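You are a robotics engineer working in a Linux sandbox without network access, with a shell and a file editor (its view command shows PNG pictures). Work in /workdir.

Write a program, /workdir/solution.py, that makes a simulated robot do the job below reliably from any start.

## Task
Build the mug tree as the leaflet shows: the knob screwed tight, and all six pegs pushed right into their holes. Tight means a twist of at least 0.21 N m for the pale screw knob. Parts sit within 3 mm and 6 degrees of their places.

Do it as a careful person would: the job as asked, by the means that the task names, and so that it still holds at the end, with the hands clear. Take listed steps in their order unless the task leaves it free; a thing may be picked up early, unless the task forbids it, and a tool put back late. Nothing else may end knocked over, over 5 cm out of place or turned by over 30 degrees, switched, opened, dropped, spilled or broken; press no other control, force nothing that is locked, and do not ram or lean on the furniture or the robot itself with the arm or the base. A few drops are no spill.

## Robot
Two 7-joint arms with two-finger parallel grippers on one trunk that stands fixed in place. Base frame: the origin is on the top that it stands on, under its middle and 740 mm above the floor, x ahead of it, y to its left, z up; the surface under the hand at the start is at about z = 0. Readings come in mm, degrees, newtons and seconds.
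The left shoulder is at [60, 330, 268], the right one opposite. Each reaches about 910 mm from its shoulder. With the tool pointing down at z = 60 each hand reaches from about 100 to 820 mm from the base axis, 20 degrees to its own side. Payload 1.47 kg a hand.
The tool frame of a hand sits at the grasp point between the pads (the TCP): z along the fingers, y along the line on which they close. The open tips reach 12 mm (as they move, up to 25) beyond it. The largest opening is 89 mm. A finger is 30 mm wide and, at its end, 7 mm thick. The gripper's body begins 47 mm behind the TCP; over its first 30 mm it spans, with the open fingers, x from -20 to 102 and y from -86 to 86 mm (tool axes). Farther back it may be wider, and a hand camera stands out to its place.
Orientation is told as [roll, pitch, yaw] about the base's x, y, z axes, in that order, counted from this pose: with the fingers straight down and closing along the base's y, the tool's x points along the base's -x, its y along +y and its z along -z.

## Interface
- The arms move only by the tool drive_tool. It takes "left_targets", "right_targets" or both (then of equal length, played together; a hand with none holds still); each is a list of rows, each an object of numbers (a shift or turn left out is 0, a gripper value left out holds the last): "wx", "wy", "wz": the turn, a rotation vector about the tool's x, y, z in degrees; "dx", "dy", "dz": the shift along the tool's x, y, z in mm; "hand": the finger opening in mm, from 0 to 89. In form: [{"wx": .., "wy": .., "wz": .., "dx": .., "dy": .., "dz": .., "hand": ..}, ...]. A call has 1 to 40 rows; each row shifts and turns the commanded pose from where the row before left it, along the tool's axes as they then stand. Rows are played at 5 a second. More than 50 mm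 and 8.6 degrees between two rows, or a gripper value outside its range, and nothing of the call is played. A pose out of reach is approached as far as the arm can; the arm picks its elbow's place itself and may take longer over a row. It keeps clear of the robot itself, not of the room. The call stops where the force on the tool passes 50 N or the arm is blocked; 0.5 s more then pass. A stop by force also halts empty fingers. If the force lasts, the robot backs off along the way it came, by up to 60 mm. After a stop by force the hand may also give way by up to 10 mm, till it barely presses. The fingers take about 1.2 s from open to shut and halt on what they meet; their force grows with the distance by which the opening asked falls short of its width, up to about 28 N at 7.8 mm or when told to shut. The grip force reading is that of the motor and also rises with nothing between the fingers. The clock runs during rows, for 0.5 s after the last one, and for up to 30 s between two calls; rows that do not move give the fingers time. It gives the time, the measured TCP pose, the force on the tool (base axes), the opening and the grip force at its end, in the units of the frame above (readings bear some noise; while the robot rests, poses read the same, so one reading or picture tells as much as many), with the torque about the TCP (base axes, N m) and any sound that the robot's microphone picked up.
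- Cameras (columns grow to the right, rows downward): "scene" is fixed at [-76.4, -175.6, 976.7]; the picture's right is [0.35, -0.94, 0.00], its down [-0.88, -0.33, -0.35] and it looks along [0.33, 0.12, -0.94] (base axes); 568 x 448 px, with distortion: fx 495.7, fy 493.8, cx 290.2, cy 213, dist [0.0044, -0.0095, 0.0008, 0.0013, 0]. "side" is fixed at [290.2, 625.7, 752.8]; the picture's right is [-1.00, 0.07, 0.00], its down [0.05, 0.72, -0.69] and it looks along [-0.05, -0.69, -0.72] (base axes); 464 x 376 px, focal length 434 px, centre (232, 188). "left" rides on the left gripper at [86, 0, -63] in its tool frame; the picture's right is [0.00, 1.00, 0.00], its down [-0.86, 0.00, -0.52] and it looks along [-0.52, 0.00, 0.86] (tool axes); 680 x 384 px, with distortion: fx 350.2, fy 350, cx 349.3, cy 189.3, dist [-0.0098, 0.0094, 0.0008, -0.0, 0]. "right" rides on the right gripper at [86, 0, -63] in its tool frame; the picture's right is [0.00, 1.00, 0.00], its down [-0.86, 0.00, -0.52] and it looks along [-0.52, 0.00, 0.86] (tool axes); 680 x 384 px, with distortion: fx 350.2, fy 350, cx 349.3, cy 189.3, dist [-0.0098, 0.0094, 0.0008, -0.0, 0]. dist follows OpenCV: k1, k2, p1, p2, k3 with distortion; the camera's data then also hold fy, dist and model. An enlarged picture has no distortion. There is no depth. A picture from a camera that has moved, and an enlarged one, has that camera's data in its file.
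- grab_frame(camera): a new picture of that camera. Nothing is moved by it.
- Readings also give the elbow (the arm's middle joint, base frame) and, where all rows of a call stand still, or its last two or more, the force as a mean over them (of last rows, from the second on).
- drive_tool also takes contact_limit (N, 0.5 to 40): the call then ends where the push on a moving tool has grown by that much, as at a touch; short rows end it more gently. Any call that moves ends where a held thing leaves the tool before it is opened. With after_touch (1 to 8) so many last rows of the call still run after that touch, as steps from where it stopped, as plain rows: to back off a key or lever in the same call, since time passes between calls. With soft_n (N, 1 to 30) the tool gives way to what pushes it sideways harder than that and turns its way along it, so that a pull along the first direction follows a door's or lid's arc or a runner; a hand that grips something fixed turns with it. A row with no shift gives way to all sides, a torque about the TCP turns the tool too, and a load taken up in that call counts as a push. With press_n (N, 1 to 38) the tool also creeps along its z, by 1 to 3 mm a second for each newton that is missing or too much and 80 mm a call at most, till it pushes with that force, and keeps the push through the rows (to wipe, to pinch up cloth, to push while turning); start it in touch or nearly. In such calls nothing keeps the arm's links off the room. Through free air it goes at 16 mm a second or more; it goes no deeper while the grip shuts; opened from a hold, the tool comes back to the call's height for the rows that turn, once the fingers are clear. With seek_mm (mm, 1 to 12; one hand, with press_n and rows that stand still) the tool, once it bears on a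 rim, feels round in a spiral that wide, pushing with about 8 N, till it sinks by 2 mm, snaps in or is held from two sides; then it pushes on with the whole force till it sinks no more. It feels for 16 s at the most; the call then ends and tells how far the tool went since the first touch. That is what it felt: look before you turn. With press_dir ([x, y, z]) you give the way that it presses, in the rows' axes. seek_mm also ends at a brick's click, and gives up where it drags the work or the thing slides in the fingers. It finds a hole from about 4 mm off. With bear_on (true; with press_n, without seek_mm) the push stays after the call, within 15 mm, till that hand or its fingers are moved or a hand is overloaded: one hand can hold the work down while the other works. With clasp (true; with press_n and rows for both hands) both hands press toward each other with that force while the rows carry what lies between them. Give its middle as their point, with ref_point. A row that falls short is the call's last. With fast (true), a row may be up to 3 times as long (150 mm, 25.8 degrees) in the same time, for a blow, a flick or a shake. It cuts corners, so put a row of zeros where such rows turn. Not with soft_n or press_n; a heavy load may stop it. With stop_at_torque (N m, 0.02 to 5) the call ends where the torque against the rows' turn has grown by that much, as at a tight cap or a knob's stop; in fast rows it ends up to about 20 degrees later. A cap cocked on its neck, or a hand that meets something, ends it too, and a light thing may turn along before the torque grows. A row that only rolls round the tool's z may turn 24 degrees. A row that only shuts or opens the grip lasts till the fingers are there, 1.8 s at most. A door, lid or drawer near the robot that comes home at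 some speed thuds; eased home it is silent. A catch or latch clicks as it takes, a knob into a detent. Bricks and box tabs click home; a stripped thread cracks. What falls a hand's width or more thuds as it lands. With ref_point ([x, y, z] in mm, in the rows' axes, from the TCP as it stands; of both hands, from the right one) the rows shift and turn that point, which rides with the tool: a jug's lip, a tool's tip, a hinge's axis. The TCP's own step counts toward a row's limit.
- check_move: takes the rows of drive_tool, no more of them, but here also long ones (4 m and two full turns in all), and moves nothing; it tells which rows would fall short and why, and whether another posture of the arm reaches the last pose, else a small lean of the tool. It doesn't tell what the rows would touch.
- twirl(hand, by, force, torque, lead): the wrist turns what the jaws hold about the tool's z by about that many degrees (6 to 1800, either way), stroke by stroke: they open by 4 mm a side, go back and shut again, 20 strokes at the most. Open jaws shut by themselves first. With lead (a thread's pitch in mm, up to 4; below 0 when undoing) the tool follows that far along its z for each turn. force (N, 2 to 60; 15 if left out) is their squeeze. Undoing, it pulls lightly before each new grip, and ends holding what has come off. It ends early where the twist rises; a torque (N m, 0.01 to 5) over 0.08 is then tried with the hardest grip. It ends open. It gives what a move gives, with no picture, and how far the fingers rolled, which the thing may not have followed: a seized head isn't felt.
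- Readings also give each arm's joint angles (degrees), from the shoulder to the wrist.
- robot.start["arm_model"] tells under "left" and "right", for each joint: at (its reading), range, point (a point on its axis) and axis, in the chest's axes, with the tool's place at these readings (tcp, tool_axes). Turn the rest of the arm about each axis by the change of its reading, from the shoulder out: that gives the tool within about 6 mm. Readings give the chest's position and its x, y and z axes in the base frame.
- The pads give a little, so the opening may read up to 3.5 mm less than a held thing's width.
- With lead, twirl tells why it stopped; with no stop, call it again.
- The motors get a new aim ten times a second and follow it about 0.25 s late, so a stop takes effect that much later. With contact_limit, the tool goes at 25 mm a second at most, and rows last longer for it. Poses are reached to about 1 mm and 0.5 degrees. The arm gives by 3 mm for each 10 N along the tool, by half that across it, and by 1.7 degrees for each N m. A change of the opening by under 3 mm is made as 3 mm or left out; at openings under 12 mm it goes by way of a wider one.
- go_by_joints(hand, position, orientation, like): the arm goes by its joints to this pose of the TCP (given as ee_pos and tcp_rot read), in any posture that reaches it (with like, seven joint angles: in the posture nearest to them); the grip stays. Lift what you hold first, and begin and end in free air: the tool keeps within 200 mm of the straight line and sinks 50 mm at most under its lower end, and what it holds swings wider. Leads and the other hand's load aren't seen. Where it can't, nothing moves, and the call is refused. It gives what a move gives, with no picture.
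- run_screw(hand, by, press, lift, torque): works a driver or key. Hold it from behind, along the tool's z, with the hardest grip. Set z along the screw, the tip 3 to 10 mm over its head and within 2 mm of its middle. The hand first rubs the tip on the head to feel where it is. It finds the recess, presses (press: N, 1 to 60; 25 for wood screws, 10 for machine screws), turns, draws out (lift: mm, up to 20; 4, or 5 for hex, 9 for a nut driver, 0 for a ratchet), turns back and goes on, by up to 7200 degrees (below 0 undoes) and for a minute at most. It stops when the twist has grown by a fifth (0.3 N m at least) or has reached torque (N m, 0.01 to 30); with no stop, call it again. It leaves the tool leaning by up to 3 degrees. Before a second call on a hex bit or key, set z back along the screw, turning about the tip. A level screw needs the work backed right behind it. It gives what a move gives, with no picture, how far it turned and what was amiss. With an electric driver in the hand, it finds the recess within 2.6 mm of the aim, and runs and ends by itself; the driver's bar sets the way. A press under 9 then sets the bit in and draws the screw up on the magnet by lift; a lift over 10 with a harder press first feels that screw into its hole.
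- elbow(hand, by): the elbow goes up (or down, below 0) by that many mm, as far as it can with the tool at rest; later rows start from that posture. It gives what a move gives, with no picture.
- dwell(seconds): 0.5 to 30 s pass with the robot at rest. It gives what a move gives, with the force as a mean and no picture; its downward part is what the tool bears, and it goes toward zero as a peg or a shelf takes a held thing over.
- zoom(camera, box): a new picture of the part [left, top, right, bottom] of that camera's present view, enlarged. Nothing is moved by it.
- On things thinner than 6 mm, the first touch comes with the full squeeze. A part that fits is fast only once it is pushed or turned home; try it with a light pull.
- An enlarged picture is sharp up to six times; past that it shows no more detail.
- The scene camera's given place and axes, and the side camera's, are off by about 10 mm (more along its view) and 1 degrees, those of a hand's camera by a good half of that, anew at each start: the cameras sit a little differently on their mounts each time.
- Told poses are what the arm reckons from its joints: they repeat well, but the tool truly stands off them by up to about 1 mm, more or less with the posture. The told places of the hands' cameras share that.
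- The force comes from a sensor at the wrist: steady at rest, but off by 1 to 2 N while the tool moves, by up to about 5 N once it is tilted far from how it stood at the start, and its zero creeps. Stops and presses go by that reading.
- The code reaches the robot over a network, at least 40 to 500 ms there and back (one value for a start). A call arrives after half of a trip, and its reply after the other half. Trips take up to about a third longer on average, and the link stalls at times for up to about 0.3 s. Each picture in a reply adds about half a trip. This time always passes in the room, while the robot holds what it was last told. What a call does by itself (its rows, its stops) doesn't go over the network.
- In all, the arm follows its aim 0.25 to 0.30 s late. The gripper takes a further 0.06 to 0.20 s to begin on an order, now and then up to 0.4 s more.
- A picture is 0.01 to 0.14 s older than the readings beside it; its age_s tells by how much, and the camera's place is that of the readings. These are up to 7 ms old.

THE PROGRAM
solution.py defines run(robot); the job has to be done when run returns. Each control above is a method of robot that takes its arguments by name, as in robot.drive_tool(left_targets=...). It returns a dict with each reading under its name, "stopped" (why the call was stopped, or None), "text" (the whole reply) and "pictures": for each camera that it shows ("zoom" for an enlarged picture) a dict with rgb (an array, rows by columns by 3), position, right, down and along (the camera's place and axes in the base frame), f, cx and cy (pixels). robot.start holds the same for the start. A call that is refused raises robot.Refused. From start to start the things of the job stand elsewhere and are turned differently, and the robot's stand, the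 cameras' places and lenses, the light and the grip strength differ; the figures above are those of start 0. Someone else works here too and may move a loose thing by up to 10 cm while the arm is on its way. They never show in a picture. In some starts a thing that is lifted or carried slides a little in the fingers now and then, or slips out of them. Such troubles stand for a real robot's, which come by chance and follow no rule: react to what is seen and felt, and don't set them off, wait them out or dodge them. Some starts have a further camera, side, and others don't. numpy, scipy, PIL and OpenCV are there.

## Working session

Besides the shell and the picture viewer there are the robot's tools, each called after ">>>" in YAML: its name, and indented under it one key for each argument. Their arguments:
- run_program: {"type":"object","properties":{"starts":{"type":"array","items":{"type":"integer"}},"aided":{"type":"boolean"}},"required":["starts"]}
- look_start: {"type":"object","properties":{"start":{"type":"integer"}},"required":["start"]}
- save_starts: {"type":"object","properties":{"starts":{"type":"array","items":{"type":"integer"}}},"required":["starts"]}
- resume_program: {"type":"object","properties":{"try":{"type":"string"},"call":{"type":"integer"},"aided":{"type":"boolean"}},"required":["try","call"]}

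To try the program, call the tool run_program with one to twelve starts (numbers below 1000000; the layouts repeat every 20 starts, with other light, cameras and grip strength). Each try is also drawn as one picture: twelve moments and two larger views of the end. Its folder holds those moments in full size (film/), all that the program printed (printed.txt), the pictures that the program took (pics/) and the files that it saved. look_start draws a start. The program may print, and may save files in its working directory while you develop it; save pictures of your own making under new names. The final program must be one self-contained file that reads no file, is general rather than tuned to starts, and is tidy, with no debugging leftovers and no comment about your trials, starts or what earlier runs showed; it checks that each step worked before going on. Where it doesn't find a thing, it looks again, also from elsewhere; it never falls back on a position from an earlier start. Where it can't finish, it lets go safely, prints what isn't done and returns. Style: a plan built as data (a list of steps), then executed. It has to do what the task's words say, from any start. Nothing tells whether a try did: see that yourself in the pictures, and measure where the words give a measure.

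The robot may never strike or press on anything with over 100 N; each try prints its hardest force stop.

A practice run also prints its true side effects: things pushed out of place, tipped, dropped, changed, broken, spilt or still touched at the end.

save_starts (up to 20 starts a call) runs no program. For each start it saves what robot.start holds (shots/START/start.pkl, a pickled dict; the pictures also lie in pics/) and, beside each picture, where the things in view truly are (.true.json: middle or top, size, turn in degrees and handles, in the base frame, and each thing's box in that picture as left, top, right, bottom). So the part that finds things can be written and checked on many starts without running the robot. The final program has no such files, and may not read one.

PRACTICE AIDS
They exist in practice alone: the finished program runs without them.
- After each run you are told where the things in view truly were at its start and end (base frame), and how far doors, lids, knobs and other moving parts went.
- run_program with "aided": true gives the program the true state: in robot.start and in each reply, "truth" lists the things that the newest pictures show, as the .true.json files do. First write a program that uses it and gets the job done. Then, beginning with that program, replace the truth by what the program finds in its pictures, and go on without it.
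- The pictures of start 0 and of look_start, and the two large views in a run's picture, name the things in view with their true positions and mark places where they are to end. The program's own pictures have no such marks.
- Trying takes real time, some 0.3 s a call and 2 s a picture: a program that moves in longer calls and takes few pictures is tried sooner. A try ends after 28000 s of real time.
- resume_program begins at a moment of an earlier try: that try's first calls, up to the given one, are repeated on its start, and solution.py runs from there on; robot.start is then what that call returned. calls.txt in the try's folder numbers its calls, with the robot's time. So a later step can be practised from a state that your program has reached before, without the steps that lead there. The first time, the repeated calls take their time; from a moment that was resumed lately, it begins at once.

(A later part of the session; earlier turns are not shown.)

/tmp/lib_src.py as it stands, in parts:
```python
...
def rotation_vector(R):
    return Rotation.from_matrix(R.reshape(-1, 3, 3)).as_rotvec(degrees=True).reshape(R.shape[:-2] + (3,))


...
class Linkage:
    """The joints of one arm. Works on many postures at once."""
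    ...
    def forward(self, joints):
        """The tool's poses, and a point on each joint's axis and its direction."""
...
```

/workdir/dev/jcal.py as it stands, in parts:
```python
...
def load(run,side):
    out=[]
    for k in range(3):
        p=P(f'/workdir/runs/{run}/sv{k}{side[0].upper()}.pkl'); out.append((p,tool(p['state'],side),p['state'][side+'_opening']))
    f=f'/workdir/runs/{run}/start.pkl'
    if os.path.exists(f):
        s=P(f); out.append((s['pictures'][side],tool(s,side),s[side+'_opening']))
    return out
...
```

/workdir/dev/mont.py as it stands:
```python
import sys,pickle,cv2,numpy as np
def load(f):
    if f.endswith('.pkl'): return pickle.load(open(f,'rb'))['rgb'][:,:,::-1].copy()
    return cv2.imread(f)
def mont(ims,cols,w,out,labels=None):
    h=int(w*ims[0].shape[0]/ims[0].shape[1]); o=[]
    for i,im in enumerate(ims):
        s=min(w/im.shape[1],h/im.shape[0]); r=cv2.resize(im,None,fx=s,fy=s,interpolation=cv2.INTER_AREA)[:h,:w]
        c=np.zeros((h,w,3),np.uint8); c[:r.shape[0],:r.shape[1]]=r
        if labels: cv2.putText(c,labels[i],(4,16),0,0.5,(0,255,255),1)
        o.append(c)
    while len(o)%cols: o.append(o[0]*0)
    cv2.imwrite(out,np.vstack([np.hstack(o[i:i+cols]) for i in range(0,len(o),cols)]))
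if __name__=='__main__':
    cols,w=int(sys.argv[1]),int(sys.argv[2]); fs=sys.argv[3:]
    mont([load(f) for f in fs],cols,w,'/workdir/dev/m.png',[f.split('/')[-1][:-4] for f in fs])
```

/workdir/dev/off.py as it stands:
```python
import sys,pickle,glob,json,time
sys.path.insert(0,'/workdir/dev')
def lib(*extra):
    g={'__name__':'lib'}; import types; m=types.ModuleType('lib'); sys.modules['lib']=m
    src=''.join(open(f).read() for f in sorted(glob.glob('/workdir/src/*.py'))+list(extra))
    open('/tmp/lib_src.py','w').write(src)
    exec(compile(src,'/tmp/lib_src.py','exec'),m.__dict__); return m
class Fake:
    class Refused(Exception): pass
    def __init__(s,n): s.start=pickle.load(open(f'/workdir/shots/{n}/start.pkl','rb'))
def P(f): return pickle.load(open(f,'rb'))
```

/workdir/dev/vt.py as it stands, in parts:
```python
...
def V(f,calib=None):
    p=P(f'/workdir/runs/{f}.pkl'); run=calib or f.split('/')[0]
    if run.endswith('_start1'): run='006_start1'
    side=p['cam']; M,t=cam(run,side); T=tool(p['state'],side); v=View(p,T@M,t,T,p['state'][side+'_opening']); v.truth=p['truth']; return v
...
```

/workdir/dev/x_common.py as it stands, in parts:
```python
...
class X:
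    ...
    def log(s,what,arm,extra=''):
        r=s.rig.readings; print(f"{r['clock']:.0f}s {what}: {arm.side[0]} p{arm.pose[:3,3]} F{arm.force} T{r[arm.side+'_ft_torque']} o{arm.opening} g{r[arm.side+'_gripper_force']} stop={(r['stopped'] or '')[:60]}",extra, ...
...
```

>>> run_program:
  starts: [1,12]
  aided: true

```text
start 1: the program ran to its end; ended at 107 s after 77 calls; force stops 0; side effects: none; picture: runs/014_start1/film.png
truly, at the start (base frame, mm): mug tree foot middle [354.0, -30.0, 141.0], turned 1.0 degrees; pale peg hub middle [143.0, 4.0, 25.0], turned 130.0 degrees; dark mug peg middle [405.0, -249.0, 56.0], turned 53.0 degrees; dark mug peg middle [376.0, -287.0, 56.0], turned 53.0 degrees; dark mug peg middle [347.0, -325.0, 56.0], turned 53.0 degrees; pale peg hub middle [390.0, 203.0, 25.0], turned -22.0 degrees; dark mug peg middle [443.0, -278.0, 56.0], turned 53.0 degrees; dark mug peg middle [414.0, -316.0, 56.0], turned 53.0 degrees; dark mug peg middle [385.0, -354.0, 56.0], turned 53.0 degrees; long red spacer middle [450.0, 296.0, 26.0], turned -23.0 degrees; short red collar middle [322.0, 92.0, 10.0], turned -135.0 degrees; pale screw knob middle [402.0, -168.0, 24.0], turned 110.0 degrees; peg block middle [395.0, -301.0, 14.0], turned -127.0 degrees; mug tree leaflet middle [659.0, 162.0, 133.0], turned -82.0 degrees
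truly, at the end (base frame, mm): mug tree foot middle [354.0, -30.0, 141.0], turned 1.0 degrees; pale peg hub middle [143.0, 4.0, 25.0], turned 130.0 degrees; dark mug peg middle [405.0, -249.0, 56.0], turned 53.0 degrees; dark mug peg middle [376.0, -287.0, 56.0], turned 53.0 degrees; dark mug peg middle [347.0, -325.0, 56.0], turned 53.0 degrees; pale peg hub middle [390.0, 203.0, 25.0], turned -21.0 degrees; dark mug peg middle [443.0, -278.0, 56.0], turned 53.0 degrees; dark mug peg middle [414.0, -316.0, 56.0], turned 53.0 degrees; dark mug peg middle [385.0, -354.0, 56.0], turned 53.0 degrees; long red spacer middle [450.0, 296.0, 26.0], turned -23.0 degrees; short red collar middle [322.0, 92.0, 10.0], turned -135.0 degrees; pale screw knob middle [402.0, -168.0, 24.0], turned 110.0 degrees
right 0 [-7.1 -1.5 18.5] [0.  0.9 5.1]
right -45 [-3.1  0.7 18.4] [0.4 0.3 3.8]
left 0 [-3.6  0.4  9.3] [-0.  -0.6  4.6]
left -45 [-4.   0.1 11.8] [1.1 0.1 4.2]
-120 [(0, 35, 'ok'), (30, 33, 'ok'), (-30, 'unreached'), (90, 34, 'ok'), (-90, 'unreached')]
-75 [(0, 28, 'ok'), (30, 24, 'ok'), (-30, 'unreached'), (90, 24, 'ok'), (-90, 'unreached')]
fast 2.299999999999997 None [-24.7 -13.4  63.1  84.3  12.2 101.7   0.9]
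joints 1.4000000000000057 [ -16.2  -43.2   -0.2  127.8    0.    95.5 -106. ] [  2.2 -43.9 -10.6 127.3  -7.3  96.  -96.3]

start 12: the program ran to its end; ended at 113 s after 83 calls; force stops 0; side effects: none; picture: runs/014_start12/film.png
truly, at the start (base frame, mm): mug tree foot middle [201.0, 0.0, 141.0], turned 114.0 degrees; pale peg hub middle [269.0, 179.0, 25.0], turned 79.0 degrees; dark mug peg middle [335.0, -270.0, 56.0], turned 94.0 degrees; dark mug peg middle [338.0, -318.0, 56.0], turned 94.0 degrees; dark mug peg middle [342.0, -366.0, 56.0], turned 94.0 degrees; pale peg hub middle [418.0, 62.0, 25.0], turned 3.0 degrees; dark mug peg middle [383.0, -267.0, 56.0], turned 94.0 degrees; dark mug peg middle [386.0, -315.0, 56.0], turned 94.0 degrees; dark mug peg middle [390.0, -363.0, 56.0], turned 94.0 degrees; long red spacer middle [194.0, 227.0, 26.0], turned 99.0 degrees; short red collar middle [435.0, -59.0, 10.0], turned -59.0 degrees; pale screw knob middle [359.0, -91.0, 24.0], turned 80.0 degrees; peg block middle [362.0, -316.0, 14.0], turned -86.0 degrees; mug tree leaflet middle [649.0, 123.0, 133.0], turned -81.0 degrees
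truly, at the end (base frame, mm): mug tree foot middle [201.0, 0.0, 141.0], turned 114.0 degrees; pale peg hub middle [269.0, 179.0, 25.0], turned 79.0 degrees; dark mug peg middle [335.0, -270.0, 56.0], turned 94.0 degrees; dark mug peg middle [338.0, -318.0, 56.0], turned 94.0 degrees; dark mug peg middle [342.0, -366.0, 56.0], turned 94.0 degrees; pale peg hub middle [418.0, 62.0, 25.0], turned 3.0 degrees; dark mug peg middle [383.0, -267.0, 56.0], turned 94.0 degrees; dark mug peg middle [386.0, -315.0, 56.0], turned 94.0 degrees; dark mug peg middle [390.0, -363.0, 56.0], turned 94.0 degrees; long red spacer middle [194.0, 227.0, 26.0], turned 99.0 degrees; short red collar middle [435.0, -59.0, 10.0], turned -59.0 degrees; pale screw knob middle [359.0, -91.0, 24.0], turned 80.0 degrees
right 0 [-3.5 -2.5 10.8] [ 1.  -0.3  4.5]
right -45 [-4.9 -3.4 11.4] [-0.1 -0.9  4.1]
left 0 [-5.2  2.8 13.4] [-0.4  0.3  5. ]
left -45 [-1.6 -0.6 13.1] [-0.8  0.3  4.2]
-120 [(0, 35, 'ok'), (30, 33, 'ok'), (-30, 33, 'ok'), (90, 'unreached'), (-90, 34, 'ok')]
-75 [(0, 28, 'ok'), (30, 24, 'ok'), (-30, 25, 'ok'), (90, 'unreached'), (-90, 22, 'ok')]
fast 2.299999999999997 None [-25.6 -13.8  63.5  84.3  12.6 101.8   0.6]
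joints 1.3000000000000114 [ -16.4  -43.2   -0.1  128.     0.2   95.  -106.4] [  1.9 -43.9 -10.5 127.4  -7.1  95.9 -96.3]
```

```bash
cd /workdir && cat > dev/comp.py <<'E'
import sys; sys.path[:0]=['/workdir/dev']
from vt import *
from scipy.optimize import nnls
A=[];B=[];tags=[]
for run in ('014_start1','014_start12'):
    data,start=P(f'runs/{run}/comp.pkl')
    for seq in data:
        side=seq[0]['side']; lk=Linkage(start,side); z=seq[0]
        print(side,z['j'].round(),'zero',(z['pose']-z['aim'])[:3,3],rotation_vector(z['pose'][:3,:3]@z['aim'][:3,:3].T),z['F'],z['T'])
        for r in seq[1:]:
            T,pts,ax=lk.forward(r['j'][None]); J=np.c_[np.cross(ax[0],T[0,:3,3]-pts[0])/1000,ax[0]]  # 7x6
            W=np.r_[r['F']-z['F'],r['T']-z['T']]; tau=J@W
            d=np.r_[(r['pose']-r['aim'])[:3,3]/1000,np.radians(rotation_vector(r['pose'][:3,:3]@r['aim'][:3,:3].T))]
            print('   W',W,'d',d[:3]*1000,np.degrees(d[3:]),'tau',tau)
            w=np.r_[1000,1000,1000,200,200,200]
            A.append((J.T*tau)*w[:,None]); B.append(d*w); tags.append(W)
A=np.array(A);B=np.array(B)
c,res=nnls(A.reshape(-1,7),B.ravel()); print('K',1/np.maximum(c,1e-9)); print('rms',np.sqrt(np.mean((A@c-B)**2,0)),'raw',np.sqrt(np.mean(B**2,0)))
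E
python3 dev/comp.py
```

```text
right [ 70.  -9. -40. 165. -15.  22. -66.] zero [-0.37  0.33 -0.47] [ 0.04 -0.09 -0.2 ] [ 0.   0.2 -0.1] [-0.03 -0.01  0.  ]
   W [-4.8   0.   12.5  -0.09  0.09 -0.03] d [-0.07  0.93  3.63] [ 0.13 -0.06 -0.1 ] tau [ 0.75 -2.42  0.88 -0.94  0.08  0.03  0.03]
   W [-7.1  -1.7  18.6  -0.12  0.17 -0.04] d [0.03 0.93 5.13] [ 0.09  0.04 -0.1 ] tau [ 0.71 -3.21  0.91 -0.93  0.11  0.36  0.04]
   W [-9.5  -1.7  20.   -0.09  0.19 -0.04] d [-1.97  0.93  5.13] [ 0.06  0.13 -0.1 ] tau [ 1.1  -3.36  1.25 -0.16  0.16  0.69  0.04]
   W [-3.   -2.3  16.4  -0.09  0.09 -0.01] d [1.93 0.93 5.13] [ 0.16 -0.15 -0.1 ] tau [-0.07 -2.95  0.23 -2.22  0.01 -0.21  0.01]
   W [-5.5  -7.4  20.6  -0.13  0.19  0.05] d [ 0.03 -0.97  5.13] [-0.04  0.09 -0.1 ] tau [-0.83 -2.47 -0.47 -0.7  -0.06  0.92 -0.05]
   W [-6.3   3.4  15.7  -0.09  0.13 -0.05] d [-0.07  2.93  5.13] [ 0.26 -0.12 -0.1 ] tau [ 1.79 -3.81  1.89 -1.9   0.17 -0.5   0.05]
   W [ 0.1  -0.2   0.1   0.02  0.02  0.  ] d [-0.67  0.03 -0.07] [ 0.13 -0.06 -0.2 ] tau [-0.06  0.   -0.06 -0.02  0.01  0.01  0.  ]
right [  43.  -75. -100.  148.  -49.   92. -117.] zero [ 0.34 -0.09 -0.81] [ 0.09  0.05 -0.08] [-0.6  1.1  0.2] [-0.13 -0.04 -0.02]
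   W [-1.3  -0.5  11.    0.08  0.16  0.06] d [0.44 0.41 2.39] [0.22 0.22 0.09] tau [-0.12 -0.1   1.38  0.44  1.69  0.8   0.02]
   W [-2.5  -0.4  18.2   0.1   0.2   0.06] d [0.44 0.31 3.79] [0.3  0.27 0.09] tau [-0.21 -0.18  2.22  0.91  2.85  1.35  0.04]
   W [-7.7  -1.5  19.1   0.1   0.34  0.08] d [-1.26  0.41  3.79] [0.29 0.67 0.15] tau [-0.8   0.97  1.46  1.35  2.72  2.85  0.11]
   W [ 2.6   1.   17.    0.12  0.08  0.11] d [2.34 0.31 3.89] [ 0.4  -0.08  0.14] tau [ 0.48 -1.37  2.85  0.69  2.99 -0.06 -0.07]
   W [-2.2  -3.8  17.7   0.03  0.22  0.1 ] d [ 0.54 -1.49  3.89] [0.06 0.28 0.03] tau [-0.63  0.41  2.69 -0.48  2.03  1.29  0.05]
   W [ 0.5   4.   17.6   0.2   0.14  0.06] d [0.44 2.21 3.79] [0.66 0.07 0.13] tau [ 0.67 -1.52  2.07  2.2   3.74  0.53 -0.03]
   W [ 0.4   0.   -0.1   0.02  0.05  0.04] d [ 0.14  0.31 -0.61] [-0.   -0.   -0.08] tau [ 0.07 -0.04  0.02 -0.02  0.01 -0.04 -0.01]
left [ 36.  15. -10. 137.   5.  29. -91.] zero [-0.33  0.33  0.83] [-0.09  0.04  0.01] [ 0.2 -0.1  0.3] [0.01 0.03 0.  ]
   W [-3.   -0.2   6.3   0.08  0.02  0.04] d [-0.03 -0.57  3.13] [-0.13 -0.05 -0.09] tau [ 0.6  -2.06  0.56 -0.55  0.07  0.24  0.04]
   W [-3.8   0.5   9.    0.08  0.04  0.04] d [-0.03 -0.57  4.63] [-0.13 -0.05 -0.09] tau [ 0.47 -2.93  0.38 -0.83  0.05  0.3   0.04]
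   W [-6.5   1.5  10.6   0.1   0.08  0.05] d [-1.13 -0.77  4.53] [-0.05  0.13  0.01] tau [ 0.58 -2.91  0.5   0.19  0.06  0.94  0.05]
   W [ 1.4   0.8   6.1   0.06 -0.08 -0.01] d [ 2.57 -0.67  4.53] [-0.19 -0.46  0.01] tau [-0.57 -2.8  -0.79 -2.36 -0.11 -0.78 -0.01]
   W [-2.8  -2.5   7.6   0.03  0.    0.03] d [ 0.67 -2.57  4.53] [-0.26 -0.11 -0.19] tau [ 1.47 -3.03  1.5  -1.63  0.18 -0.15  0.03]
   W [-2.6   3.7   9.1   0.1   0.01  0.  ] d [0.77 1.23 4.53] [-0.04 -0.09  0.11] tau [-0.96 -2.79 -1.23 -0.66 -0.16  0.28  0.  ]
   W [ 0.    0.1  -0.2   0.01 -0.01  0.  ] d [-0.13 -0.17  0.83] [-0.09  0.04  0.01] tau [-0.04  0.1  -0.04  0.08 -0.01  0.02 -0.  ]
left [  32.    7.  -13.  154.   99.   40. -152.] zero [ 0.43 -0.27  0.09] [-0.1  -0.02  0.17] [-0.5  0.3  0.6] [ 0.04 -0.05  0.07]
   W [-2.2   0.6   9.2   0.85 -0.05  0.22] d [ 0.93 -0.07  3.39] [ 1.36 -0.28  0.46] tau [ 0.06 -2.53 -0.01 -1.12  0.02  0.04  0.02]
   W [-3.5  -0.2  11.2   1.03 -0.08  0.28] d [1.13 0.13 4.19] [ 1.68 -0.38  0.49] tau [ 0.52 -3.06  0.47 -1.18 -0.03  0.3   0.02]
   W [-6.1  -0.5  14.    1.08 -0.05  0.39] d [-0.67  0.13  4.19] [ 1.78 -0.36  0.69] tau [ 1.05 -3.58  1.05 -0.7  -0.07  0.75  0.11]
   W [-0.7   0.3  11.7   1.07  0.    0.12] d [2.93 0.13 4.19] [ 1.69 -0.45  0.36] tau [-0.07 -3.65 -0.17 -2.47  0.06  0.05 -0.05]
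   W [-3.5  -3.2  12.3   1.14 -0.07  0.3 ] d [ 0.93 -1.47  4.19] [ 1.79 -0.43  0.36] tau [ 1.44 -3.79  1.45 -2.    0.04  0.98  0.03]
   W [-3.5   3.3  13.4   1.03 -0.06  0.25] d [1.33 2.03 4.19] [ 1.78 -0.36  0.59] tau [-0.55 -3.41 -0.68 -1.08 -0.04 -0.28  0.01]
   W [-0.3   0.4  -0.3  -0.07 -0.04  0.01] d [-0.67  0.03 -0.21] [ 0.   -0.    0.07] tau [-0.07  0.15 -0.07  0.24 -0.02 -0.04 -0.01]
right [  82.   36.  -47.  117.   39.   44. -141.] zero [ 0.64 -0.47 -0.07] [0.05 0.09 0.11] [0.1 0.1 0. ] [0.   0.01 0.01]
   W [-2.2  -1.3   6.3  -0.03  0.05 -0.01] d [ 1.04 -0.27  3.03] [ 0.09 -0.05  0.11] tau [ 0.14 -1.88 -0.92 -0.69 -0.11  0.17  0.01]
   W [-3.6  -2.6  10.8  -0.05  0.07  0.  ] d [ 1.04 -0.27  4.53] [ 0.09 -0.05  0.11] tau [ 0.05 -3.16 -1.77 -1.1  -0.24  0.24  0.  ]
   W [-7.1  -2.9  12.8  -0.1   0.04 -0.06] d [-0.66 -0.07  4.53] [-0.04  0.14  0.11] tau [ 0.95 -3.65 -1.   -0.62 -0.2   0.94  0.06]
   W [ 0.9  -0.3   8.2   0.    0.05 -0.02] d [ 3.24 -0.17  4.53] [ 0.3  -0.28  0.11] tau [-0.42 -2.97 -2.19 -2.5  -0.03 -0.79  0.02]
   W [-4.2  -3.8  11.6  -0.09  0.05  0.03] d [ 1.34 -2.07  4.53] [0.   0.   0.11] tau [-0.22 -3.11 -2.11 -0.68 -0.41  0.37 -0.03]
   W [-3.    0.1   9.9   0.    0.02 -0.04] d [1.34 1.83 4.53] [ 0.26 -0.15  0.21] tau [ 0.93 -3.57 -0.91 -2.17  0.11 -0.02  0.04]
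   W [-0.4   0.    0.1  -0.01 -0.06 -0.01] d [-0.06 -0.97 -0.37] [0.05 0.09 0.11] tau [ 0.11 -0.02  0.09  0.04  0.    0.03  0.01]
right [  74.   23.  -46.  140.  102.   51. -143.] zero [-0.5  -0.52 -0.61] [-0.   -0.   -0.14] [ 0.1 -0.3  0.1] [0.04 0.   0.  ]
   W [-3.7  -2.9   9.   -0.06  0.07  0.01] d [-0.1  -0.82  2.59] [ 0.11  0.14 -0.1 ] tau [ 0.12 -2.47 -0.51 -0.35 -0.1   0.7   0.04]
   W [-5.   -3.1  11.3  -0.07  0.06 -0.03] d [-0.1  -0.92  4.09] [ 0.11  0.14 -0.2 ] tau [ 0.4  -3.22 -0.37 -0.5  -0.1   1.01  0.06]
   W [-6.2  -3.   12.1  -0.07  0.15  0.03] d [-0.8  -0.52  4.09] [ 0.21  0.27 -0.06] tau [ 0.85 -3.45  0.1  -0.3  -0.24  1.33  0.08]
   W [ 1.1  -0.4   8.1  -0.03 -0.04  0.  ] d [ 3.   -0.52  4.09] [ 0.29 -0.29 -0.23] tau [-0.47 -3.1  -1.38 -2.71  0.6   0.44 -0.03]
   W [-3.2  -4.3  11.   -0.06  0.05 -0.01] d [ 1.1  -2.42  4.09] [ 0.1  -0.   -0.24] tau [-0.54 -2.98 -1.41 -0.71  0.03  0.5   0.04]
   W [-1.3   1.7   8.4   0.02  0.03 -0.01] d [1.1  1.38 4.09] [ 0.5  -0.09 -0.12] tau [ 0.97 -3.57  0.23 -2.57  0.48  1.29  0.03]
   W [-0.3   0.2  -0.2  -0.01 -0.03 -0.03] d [ 0.    0.18 -0.31] [-0.   -0.   -0.14] tau [ 0.13  0.05  0.16  0.09 -0.01  0.03 -0.  ]
left [  23.    6.    6.  150.   -2.   25. -106.] zero [-0.28  0.45 -0.07] [ 0.07 -0.07  0.09] [0. 0. 0.] [ 0.   -0.01  0.  ]
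   W [-3.8   1.8   9.    0.02  0.11 -0.01] d [-0.38  0.35  3.53] [0.   0.   0.09] tau [ 0.13 -2.18  0.17 -0.24  0.02  0.45 -0.01]
   W [-5.2   2.8  13.4   0.04  0.16 -0.02] d [-0.38  0.35  5.03] [0.   0.   0.09] tau [ 0.08 -3.34  0.13 -0.54  0.01  0.6  -0.02]
   W [-8.8   2.3  15.6   0.07  0.18  0.03] d [-2.28  0.25  5.03] [ 0.22  0.21 -0.01] tau [ 0.85 -3.38  0.96  0.4   0.12  1.18  0.03]
   W [-1.6   3.1  11.5   0.02  0.14 -0.05] d [1.52 0.35 5.03] [-0.08 -0.21  0.09] tau [-0.66 -3.44 -0.65 -1.62 -0.08 -0.02 -0.05]
   W [-5.6  -1.3  12.4  -0.02  0.15  0.04] d [-0.38 -1.65  5.03] [-0.07 -0.07 -0.01] tau [ 1.41 -3.31  1.56 -1.17  0.19  0.19  0.04]
   W [-4.6   6.5  14.5   0.08  0.17 -0.04] d [-0.28  2.25  5.03] [0.21 0.07 0.19] tau [-1.21 -3.5  -1.25 -0.15 -0.13  0.91 -0.04]
   W [ 0.   -0.1  -0.2   0.01  0.01  0.  ] d [-0.08  0.15 -0.37] [ 0.07 -0.07  0.09] tau [ 0.03  0.08  0.03  0.05  0.    0.02 -0.  ]
left [  -3.   20.  -16.  135.   60.   60. -152.] zero [-0.7   0.12 -0.11] [ 0.  -0.  -0.2] [ 2.3 -0.4  1.7] [ 0.23  0.24 -0.23]
   W [-3.4  -0.2   9.   -0.03  0.14 -0.05] d [-0.8   0.32  2.69] [-0.2   0.06 -0.17] tau [ 0.17 -2.57  0.28 -0.23 -0.08  1.38  0.07]
   W [-3.9  -0.2  11.4  -0.07  0.13 -0.04] d [-0.8   0.32  4.19] [-0.2   0.06 -0.27] tau [ 0.17 -3.4   0.32 -0.53  0.01  1.7   0.07]
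   W [-7.1   0.2  12.8  -0.05  0.22 -0.08] d [-2.1   0.32  4.49] [-0.32  0.26 -0.28] tau [ 0.1  -3.11  0.22  0.69 -0.5   2.1   0.1 ]
   W [ 0.   -0.7   9.6  -0.08  0.03 -0.07] d [1.7  0.32 4.49] [-0.18 -0.23 -0.29] tau [ 0.35 -3.73  0.53 -2.    0.54  1.23 -0.02]
   W [-3.1  -2.8  11.   -0.13  0.11 -0.04] d [-0.2  -1.58  4.49] [-0.5   0.03 -0.37] tau [ 1.18 -3.42  1.51 -0.48  0.26  2.2   0.06]
   W [-4.5   2.2  11.5   0.    0.13 -0.05] d [-0.2   2.22  4.49] [-0.01  0.07 -0.17] tau [-0.75 -3.34 -0.77 -0.6  -0.22  1.18  0.06]
   W [ 0.2   0.   -0.1  -0.01  0.02 -0.03] d [-0.6  -0.08 -0.41] [ 0.   0.  -0.1] tau [ 0.03  0.01  0.03 -0.05 -0.   -0.01 -0.01]
K [1.00e+09 4.89e+02 3.66e+02 2.78e+03 2.68e+02 3.90e+02 2.35e+01]
rms [1.02 1.27 1.7  2.32 0.64 0.83] raw [1.23 1.13 3.98 2.06 0.73 0.75]
```

```bash
cd /workdir && cat > dev/comp.py <<'E'
import sys; sys.path[:0]=['/workdir/dev']
from vt import *
from scipy.optimize import nnls
D=[]
for run in ('014_start1','014_start12'):
    data,start=P(f'runs/{run}/comp.pkl')
    for n,seq in enumerate(data):
        side=seq[0]['side']; lk=Linkage(start,side); z=seq[0]
        for r in seq[1:-1]:
            T,pts,ax=lk.forward(r['j'][None]); J=np.c_[np.cross(ax[0],T[0,:3,3]-pts[0])/1000,ax[0]]  # 7x6
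            W=np.r_[r['F']-z['F'],r['T']-z['T']]
            d=np.r_[(r['pose']-r['aim'])[:3,3]/1000,np.radians(rotation_vector(r['pose'][:3,:3]@r['aim'][:3,:3].T))]
            D.append((J,W,d,T[0,:3,:3]))
w=np.r_[1000,1000,1000,150,150,150]
def model(p,J,W,R,kind):
    tau=J@W
    c=np.exp(p[:7]); 
    if 'f' in kind: tau=tau-np.abs(p[7:14])*np.tanh(tau/np.maximum(np.abs(p[7:14]),1e-3))
    d=J.T@(c*tau)
    if 'c' in kind: d=d+np.r_[R@(np.exp(p[[14,14,15]])*(R.T@W[:3])),np.exp(p[16])*W[3:]]
    return d
for kind in ('','f','c','fc'):
    p0=np.r_[np.log(1/np.array([500,500,400,400,200,200,50.])),[.3]*7,np.log([5e-5,5e-5,.01])]
    f=lambda p:np.r_[np.concatenate([(model(p,J,W,R,kind)-d)*w for J,W,d,R in D]),0.05*(p-p0)]
    r=least_squares(f,p0,loss='soft_l1',f_scale=.5); p=r.x; e=f(p)[:-17].reshape(-1,6)
    print(kind,'K',np.exp(-p[:7]).round(),'fr',abs(p[7:14]),'cart',np.exp(p[14:16])*1000,np.degrees(np.exp(p[16])),'rms',np.sqrt((e**2).mean(0)),'med',np.median(abs(e),0))
print(e[1::6])
E
python3 dev/comp.py
```

```text
 K [121650.    441.    355.  13905.    264.    263.     23.] fr [0.3 0.3 0.3 0.3 0.3 0.3 0.3] cart [0.05 0.05] 0.5729577951308235 rms [1.07 1.51 1.69 1.93 0.49 0.66] med [0.82 1.13 1.13 0.41 0.4  0.36]
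f K [893. 446. 282. 798. 262. 286.  50.] fr [0.93 0.3  0.35 1.22 0.   0.   0.25] cart [0.05 0.05] 0.5729577951308235 rms [0.98 1.45 1.83 1.89 0.54 0.71] med [0.61 1.02 1.35 0.35 0.45 0.38]
c K [3593. 1178.  612.  714.  621.  847.  537.] fr [0.3 0.3 0.3 0.3 0.3 0.3 0.3] cart [0.14 0.26] 1.7381284843299873 rms [0.43 0.49 0.59 0.22 0.22 0.35] med [0.31 0.32 0.45 0.14 0.14 0.32]
fc K [1027. 1120.  605.  606.  627.  598.   50.] fr [1.02 0.   0.04 0.28 0.   0.41 0.26] cart [0.13 0.25] 1.7364932629188585 rms [0.44 0.5  0.57 0.22 0.21 0.35] med [0.32 0.3  0.44 0.16 0.15 0.31]
[[-0.46  0.11  0.57 -0.32  0.39  0.26]
 [-0.04 -0.41  1.02 -0.    0.14  0.26]
 [ 0.31 -0.21 -0.97  0.4  -0.09  0.33]
 [-0.64 -0.39 -0.5  -0.05  0.08 -0.15]
 [ 0.05  0.12  0.26  0.   -0.01 -0.49]
 [-0.23  0.43 -0.35 -0.05 -0.23  0.42]
 [ 0.45 -0.38 -0.43 -0.    0.31 -0.34]
 [ 0.95 -0.25 -0.47 -0.06  0.02  0.35]]
```

```bash
cd /workdir
grep mallet dev/summ.txt | awk '{print $3,$4,$5,$6,$7,$8,$9,$10}' | tr '\n' ';'; echo; grep -h "peg block" dev/summ.txt | awk '{print $3,$4}' | tr '\n' ';'; echo; grep -h "knob" dev/summ.txt | awk '{print $4,$5}' | tr '\n' ';'; echo;  grep -h "tree foot" dev/summ.txt | awk '{print $4,$5}' | tr '\n' ';'; echo
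python3 - <<'E'
import pickle
for n in range(20):
    s=pickle.load(open(f'/workdir/shots/{n}/start.pkl','rb')); print(n,[round(v) for v in s['left_joint angles']],[round(v) for v in s['left_ee_pos']],[round(v) for v in s['right_joint angles']],[round(v) for v in s['right_ee_pos']],[round(v) for v in s['right_elbow']])
print(s.keys())
E
grep -rh -i "out of reach\|fell short\|fall short" runs/*/printed.txt | head -5; grep -rh -o "stop=[a-z].*" runs/*/printed.txt | cut -c1-330 | sort | uniq | head -12
```

```text
[545.0, -590.0, 120.0] [74.0, 74.0, 240.0] 90.0 0;[645.0, -490.0, 120.0] [74.0, 74.0, 240.0] 90.0 0;[595.0, -540.0, 120.0] [74.0, 74.0, 240.0] 90.0 0;[645.0, -490.0, 120.0] [74.0, 74.0, 240.0] 90.0 0;[595.0, -240.0, 120.0] [74.0, 74.0, 240.0] 90.0 0;[595.0, -540.0, 120.0] [74.0, 74.0, 240.0] 90.0 0;[645.0, -490.0, 120.0] [74.0, 74.0, 240.0] 90.0 0;[545.0, -490.0, 120.0] [74.0, 74.0, 240.0] 90.0 0;[645.0, -490.0, 120.0] [74.0, 74.0, 240.0] 90.0 0;[645.0, -590.0, 120.0] [74.0, 74.0, 240.0] 90.0 0;[595.0, -440.0, 120.0] [74.0, 74.0, 240.0] 90.0 0;[645.0, -590.0, 120.0] [74.0, 74.0, 240.0] 90.0 0;
[208.0, -229.0,;[395.0, -301.0,;[357.0, -225.0,;[349.0, -246.0,;[223.0, -66.0,;[344.0, -201.0,;[329.0, -184.0,;[231.0, -250.0,;[432.0, -199.0,;[232.0, -219.0,;[362.0, -316.0,;[192.0, -84.0,;[262.0, -175.0,;[250.0, -176.0,;[393.0, -327.0,;[297.0, -113.0,;[292.0, -240.0,;
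[414.0, -169.0,;[402.0, -168.0,;[454.0, -6.0,;[504.0, -40.0,;[364.0, -32.0,;[451.0, 30.0,;[380.0, -307.0,;[423.0, 158.0,;[459.0, -79.0,;[429.0, -113.0,;[529.0, 19.0,;[259.0, -96.0,;[359.0, -91.0,;[405.0, -8.0,;[340.0, -133.0,;[543.0, -69.0,;[443.0, -64.0,;[444.0, -148.0,;[467.0, 32.0,;[402.0, -222.0,;
[268.0, -29.0,;[354.0, -30.0,;[176.0, 29.0,;[314.0, -1.0,;[228.0, 128.0,;[291.0, 52.0,;[363.0, -111.0,;[334.0, 281.0,;[383.0, 57.0,;[205.0, -25.0,;[355.0, 28.0,;[194.0, 76.0,;[201.0, 0.0,;[300.0, 174.0,;[162.0, 155.0,;[357.0, 8.0,;[363.0, 91.0,;[284.0, -99.0,;[281.0, 105.0,;[232.0, -38.0,;
0 [42, -14, -4, 114, -1, 80, -142] [384, 82, 333] [71, -48, -41, 131, -29, 89, -139] [373, -274, 310] [31, -521, 495]
1 [49, -16, -11, 121, -3, 75, -141] [379, 97, 302] [73, -44, -43, 129, -28, 86, -139] [385, -257, 306] [44, -509, 505]
2 [37, -14, 0, 111, 0, 83, -143] [382, 85, 353] [81, -29, -50, 126, -22, 75, -139] [422, -189, 271] [83, -446, 541]
3 [49, -17, -12, 123, -4, 73, -141] [379, 98, 292] [-80, -16, 25, 124, 7, 71, 122] [310, -644, 279] [75, -289, 562]
4 [63, -39, -26, 128, -16, 88, -137] [335, 202, 344] [46, -16, -8, 111, -2, 84, -142] [380, -94, 361] [46, -356, 564]
5 [39, -16, -14, 123, -4, 72, -154] [428, 175, 285] [78, -36, -48, 130, -27, 77, -138] [408, -219, 267] [69, -478, 526]
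6 [26, 12, 17, 84, -4, 84, -136] [462, -20, 342] [-76, -15, -6, 126, -2, 69, 99] [113, -726, 265] [49, -309, 565]
7 [-32, -16, 7, 128, 2, 68, 154] [418, 486, 260] [-60, -33, 50, 130, 26, 74, 157] [434, -330, 260] [29, -196, 532]
8 [38, -19, -16, 127, -5, 71, -155] [419, 196, 277] [58, -27, -21, 121, -10, 85, -140] [361, -152, 349] [29, -416, 551]
9 [61, -21, -21, 116, -8, 84, -139] [373, 118, 354] [73, -47, -39, 123, -28, 97, -139] [369, -279, 358] [36, -519, 497]
10 [61, -25, -24, 125, -10, 78, -138] [368, 135, 310] [83, -28, -49, 119, -21, 81, -139] [424, -184, 313] [86, -443, 542]
11 [4, 16, 28, 78, -7, 88, -149] [548, 87, 352] [71, -50, -41, 131, -30, 90, -138] [369, -280, 309] [29, -528, 488]
12 [32, -7, 10, 111, 1, 76, -139] [390, 33, 310] [70, -50, -40, 130, -29, 93, -139] [363, -286, 324] [24, -528, 488]
13 [59, -43, -44, 130, -28, 85, -153] [396, 339, 301] [11, 11, 26, 95, -5, 75, -142] [499, -31, 287] [158, -288, 546]
14 [-63, -20, 54, 118, 17, 75, 164] [482, 342, 287] [17, 8, 15, 88, -2, 84, -148] [508, -68, 343] [145, -290, 550]
15 [61, -24, -23, 126, -10, 77, -138] [369, 131, 305] [62, -31, -25, 125, -13, 84, -138] [355, -166, 334] [28, -438, 543]
16 [38, -21, -16, 128, -6, 72, -155] [414, 207, 283] [82, -28, -48, 121, -21, 79, -139] [425, -183, 302] [83, -440, 544]
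17 [26, 4, 9, 112, -1, 65, -144] [460, 47, 234] [-60, -20, 48, 121, 16, 73, 162] [472, -361, 279] [60, -252, 555]
18 [83, -46, -44, 120, -30, 96, -134] [387, 253, 356] [26, -3, 6, 114, 0, 69, -149] [454, -90, 266] [91, -310, 563]
19 [48, -15, -10, 116, -3, 79, -141] [381, 90, 330] [-59, -31, 40, 123, 19, 82, 154] [422, -379, 316] [30, -213, 540]
dict_keys(['stopped', 'text', 'clock', 'left_ee_pos', 'left_tcp_rot', 'left_contact_force', 'left_ft_torque', 'left_opening', 'left_gripper_force', 'left_joint angles', 'left_elbow', 'right_ee_pos', 'right_tcp_rot', 'right_contact_force', 'right_ft_torque', 'right_opening', 'right_gripper_force', 'right_joint angles', 'right_elbow', 'chest position', 'chest axes', 'pictures', 'arm_model'])
{'stopped': None, 'text': 'left hand would fall short: row 1, 2 (row 1: joint 1, 7 at its end (1 is at the shoulder); short by 2.0 mm and 43.0 degrees; another posture of the arm reaches the last pose)', 'left hand would fall short': 'row 1, 2 (row 1: joint 1, 7 at its end (1 is at the shoulder); short by 2.0 mm and 43.0 degrees; another posture of the arm reaches the last pose)', 'pictures': {}}
319s turn: l p[355.2 -27.7 300.4] F[-0.6  0.9  3.1] T[-0.06, -0.06, 0.01] o30.4 g28.0 stop= -175.4 ['left hand out of reach, approached as far as the arm can: row 12 (row 12: joint 1, 7 at its end (1 is at the shoulder); short by 1.0 mm and 24.0 degrees)']
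354s tight: l p[355.2 -27.8 294.9] F[ 2.2 -2.4 13.9] T[-0.04, -0.07, 0.23] o30.0 g27.7 stop= -174.9 ['left hand out of reach, approached as far as the arm can: row 3 (row 3: joint 1, 7 at its end (1 is at the shoulder); short by 1.0 mm and 3.0 degrees)']
357s tight: l p[351.8 -26.6 295.6] F[ 4.8 -4.3 15.9] T[-0.12, -0.1, 0.03] o30.0 g27.9 stop= -175.7 ['left hand out of reach, approached as far as the arm can: row 1 (row 1: joint 1, 7 at its end (1 is at the shoulder); short by 1.0 mm and 4.0 degrees)']
358s tight: l p[350.1 -26.2 295.9] F[ 5.  -4.1 16.8] T[-0.01, -0.05, 0.03] o30.0 g27.5 stop= -175.5 ['left hand out of reach, approached as far as the arm can: row 1 (row 1: joint 1, 7 at its end (1 is at the shoulder); short by 1.0 mm and 4.0 degrees)']
stop=stopped in row 1 (left hand): the force on the tool changed by as much as was asked; the commanded pose now lies on the row's line, as far along as the tool got [354.4 -29.6 278. ] ["stopped in row 1 (left hand): the force on the tool changed by as much as was asked; the commanded pose now lies on the row's line, as far alo
stop=stopped in row 1 (right hand): the force on the tool changed -13.8 
stop=stopped in row 1 (right hand): the force on the tool changed by as much as was asked; the commanded pose now lies on the row's line, as far along as the tool got [354.  -30.1 279.5] ["stopped in row 1 (right hand): the force on the tool changed by as much as was asked; the commanded pose now lies on the row's line, as far a
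stop=stopped in row 14 (left hand): the torque grew by the amount -158.5 
stop=stopped in row 14 (right hand): the force on the tool changed by as much as was asked; the commanded pose now lies on the row's line, as far along as the tool got 6.5 ["stopped in row 14 (right hand): the force on the tool changed by as much as was asked; the commanded pose now lies on the row's line, as far along as the to
stop=stopped in row 3 (right hand): the force on the tool changed by as much as was asked; the commanded pose now lies on the row's line, as far along as the tool got (np.float64(6.5), np.float64(-0.7), array([-1.7,  1.4, 12.2])) ["stopped in row 3 (right hand): the force on the tool changed by as much as was asked; the commande
stop=stopped in row 3 (right hand): the force on the tool changed by as much as was asked; the commanded pose now lies on the row's line, as far along as the tool got (np.float64(6.5), np.float64(-0.8), array([-1.7,  1.4, 12.1])) ["stopped in row 3 (right hand): the force on the tool changed by as much as was asked; the commande
stop=stopped in row 3 (right hand): the force on the tool changed by as much as was asked; the commanded pose now lies on the row's line, as far along as the tool got (np.float64(6.5), np.float64(-0.9), array([-1.6,  1.4, 12.1])) ["stopped in row 3 (right hand): the force on the tool changed by as much as was asked; the commande
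stop=stopped in row 3 (right hand): the force on the tool changed by as much as was asked; the commanded pose now lies on the row's line, as far along as the tool got (np.float64(7.0), np.float64(-1.1), array([-1.5,  1.4, 12.1])) ["stopped in row 3 (right hand): the force on the tool changed by as much as was asked; the commande
stop=stopped in row 5 (left hand): the force on the tool changed by as much as was asked; the commanded pose now lies on the row's line, as far along as the tool got [353.3 -29.7 147.7] ["stopped in row 5 (left hand): the force on the tool changed by as much as was asked; the commanded pose now lies on the row's line, as far alo
stop=stopped in row 6 (left hand): the force on the tool changed by as much as was asked; the commanded pose now lies on the row's line, as far along as the tool got [354.1 -30.3  97.6] ["stopped in row 6 (left hand): the force on the tool changed by as much as was asked; the commanded pose now lies on the row's line, as far alo
stop=stopped in row 6 (right hand): the torque grew by the amount asked; the commanded pose is now the measured one -70.0 ['stopped in row 6 (right hand): the torque grew by the amount asked; the commanded pose is now the measured one']
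```

```bash
cd /workdir && awk '/^==/{n=$2} /mallet/{print n,$3,$4}' dev/summ.txt | tr '\n' ';'; cat > /tmp/m1.py <<'E'
import sys; sys.path[:0]=['/workdir/dev']
from vt import *
ims=[]
for run in ['010_start20','010_start24','010_start26','010_start31','010_start33','010_start34','006_start1']:
    for k in range(3):
        v=V(f'{run}/sv{k}R')
        m=[t for t in v.truth if 'mallet' in t['name']]
        if m:
            print(run,k,m[0]['centre']); ims.append((255*np.clip((v.light-6)/255,0,1)**.7).astype(np.uint8)[...,::-1].copy())
mont(ims[:9],3,600,'dev/m.png')
E
python3 /tmp/m1.py
```

```text
0 [545.0, -590.0,;2 [645.0, -490.0,;3 [595.0, -540.0,;5 [645.0, -490.0,;7 [595.0, -240.0,;9 [595.0, -540.0,;10 [645.0, -490.0,;11 [545.0, -490.0,;16 [645.0, -490.0,;17 [645.0, -590.0,;18 [595.0, -440.0,;19 [645.0, -590.0,;010_start24 2 [645.0, -390.0, 120.0]
010_start31 0 [545.0, -490.0, 120.0]
010_start31 1 [545.0, -490.0, 120.0]
010_start31 2 [545.0, -490.0, 120.0]
010_start33 1 [180.0, -449.0, 120.0]
010_start34 1 [109.0, -520.0, 120.0]
```

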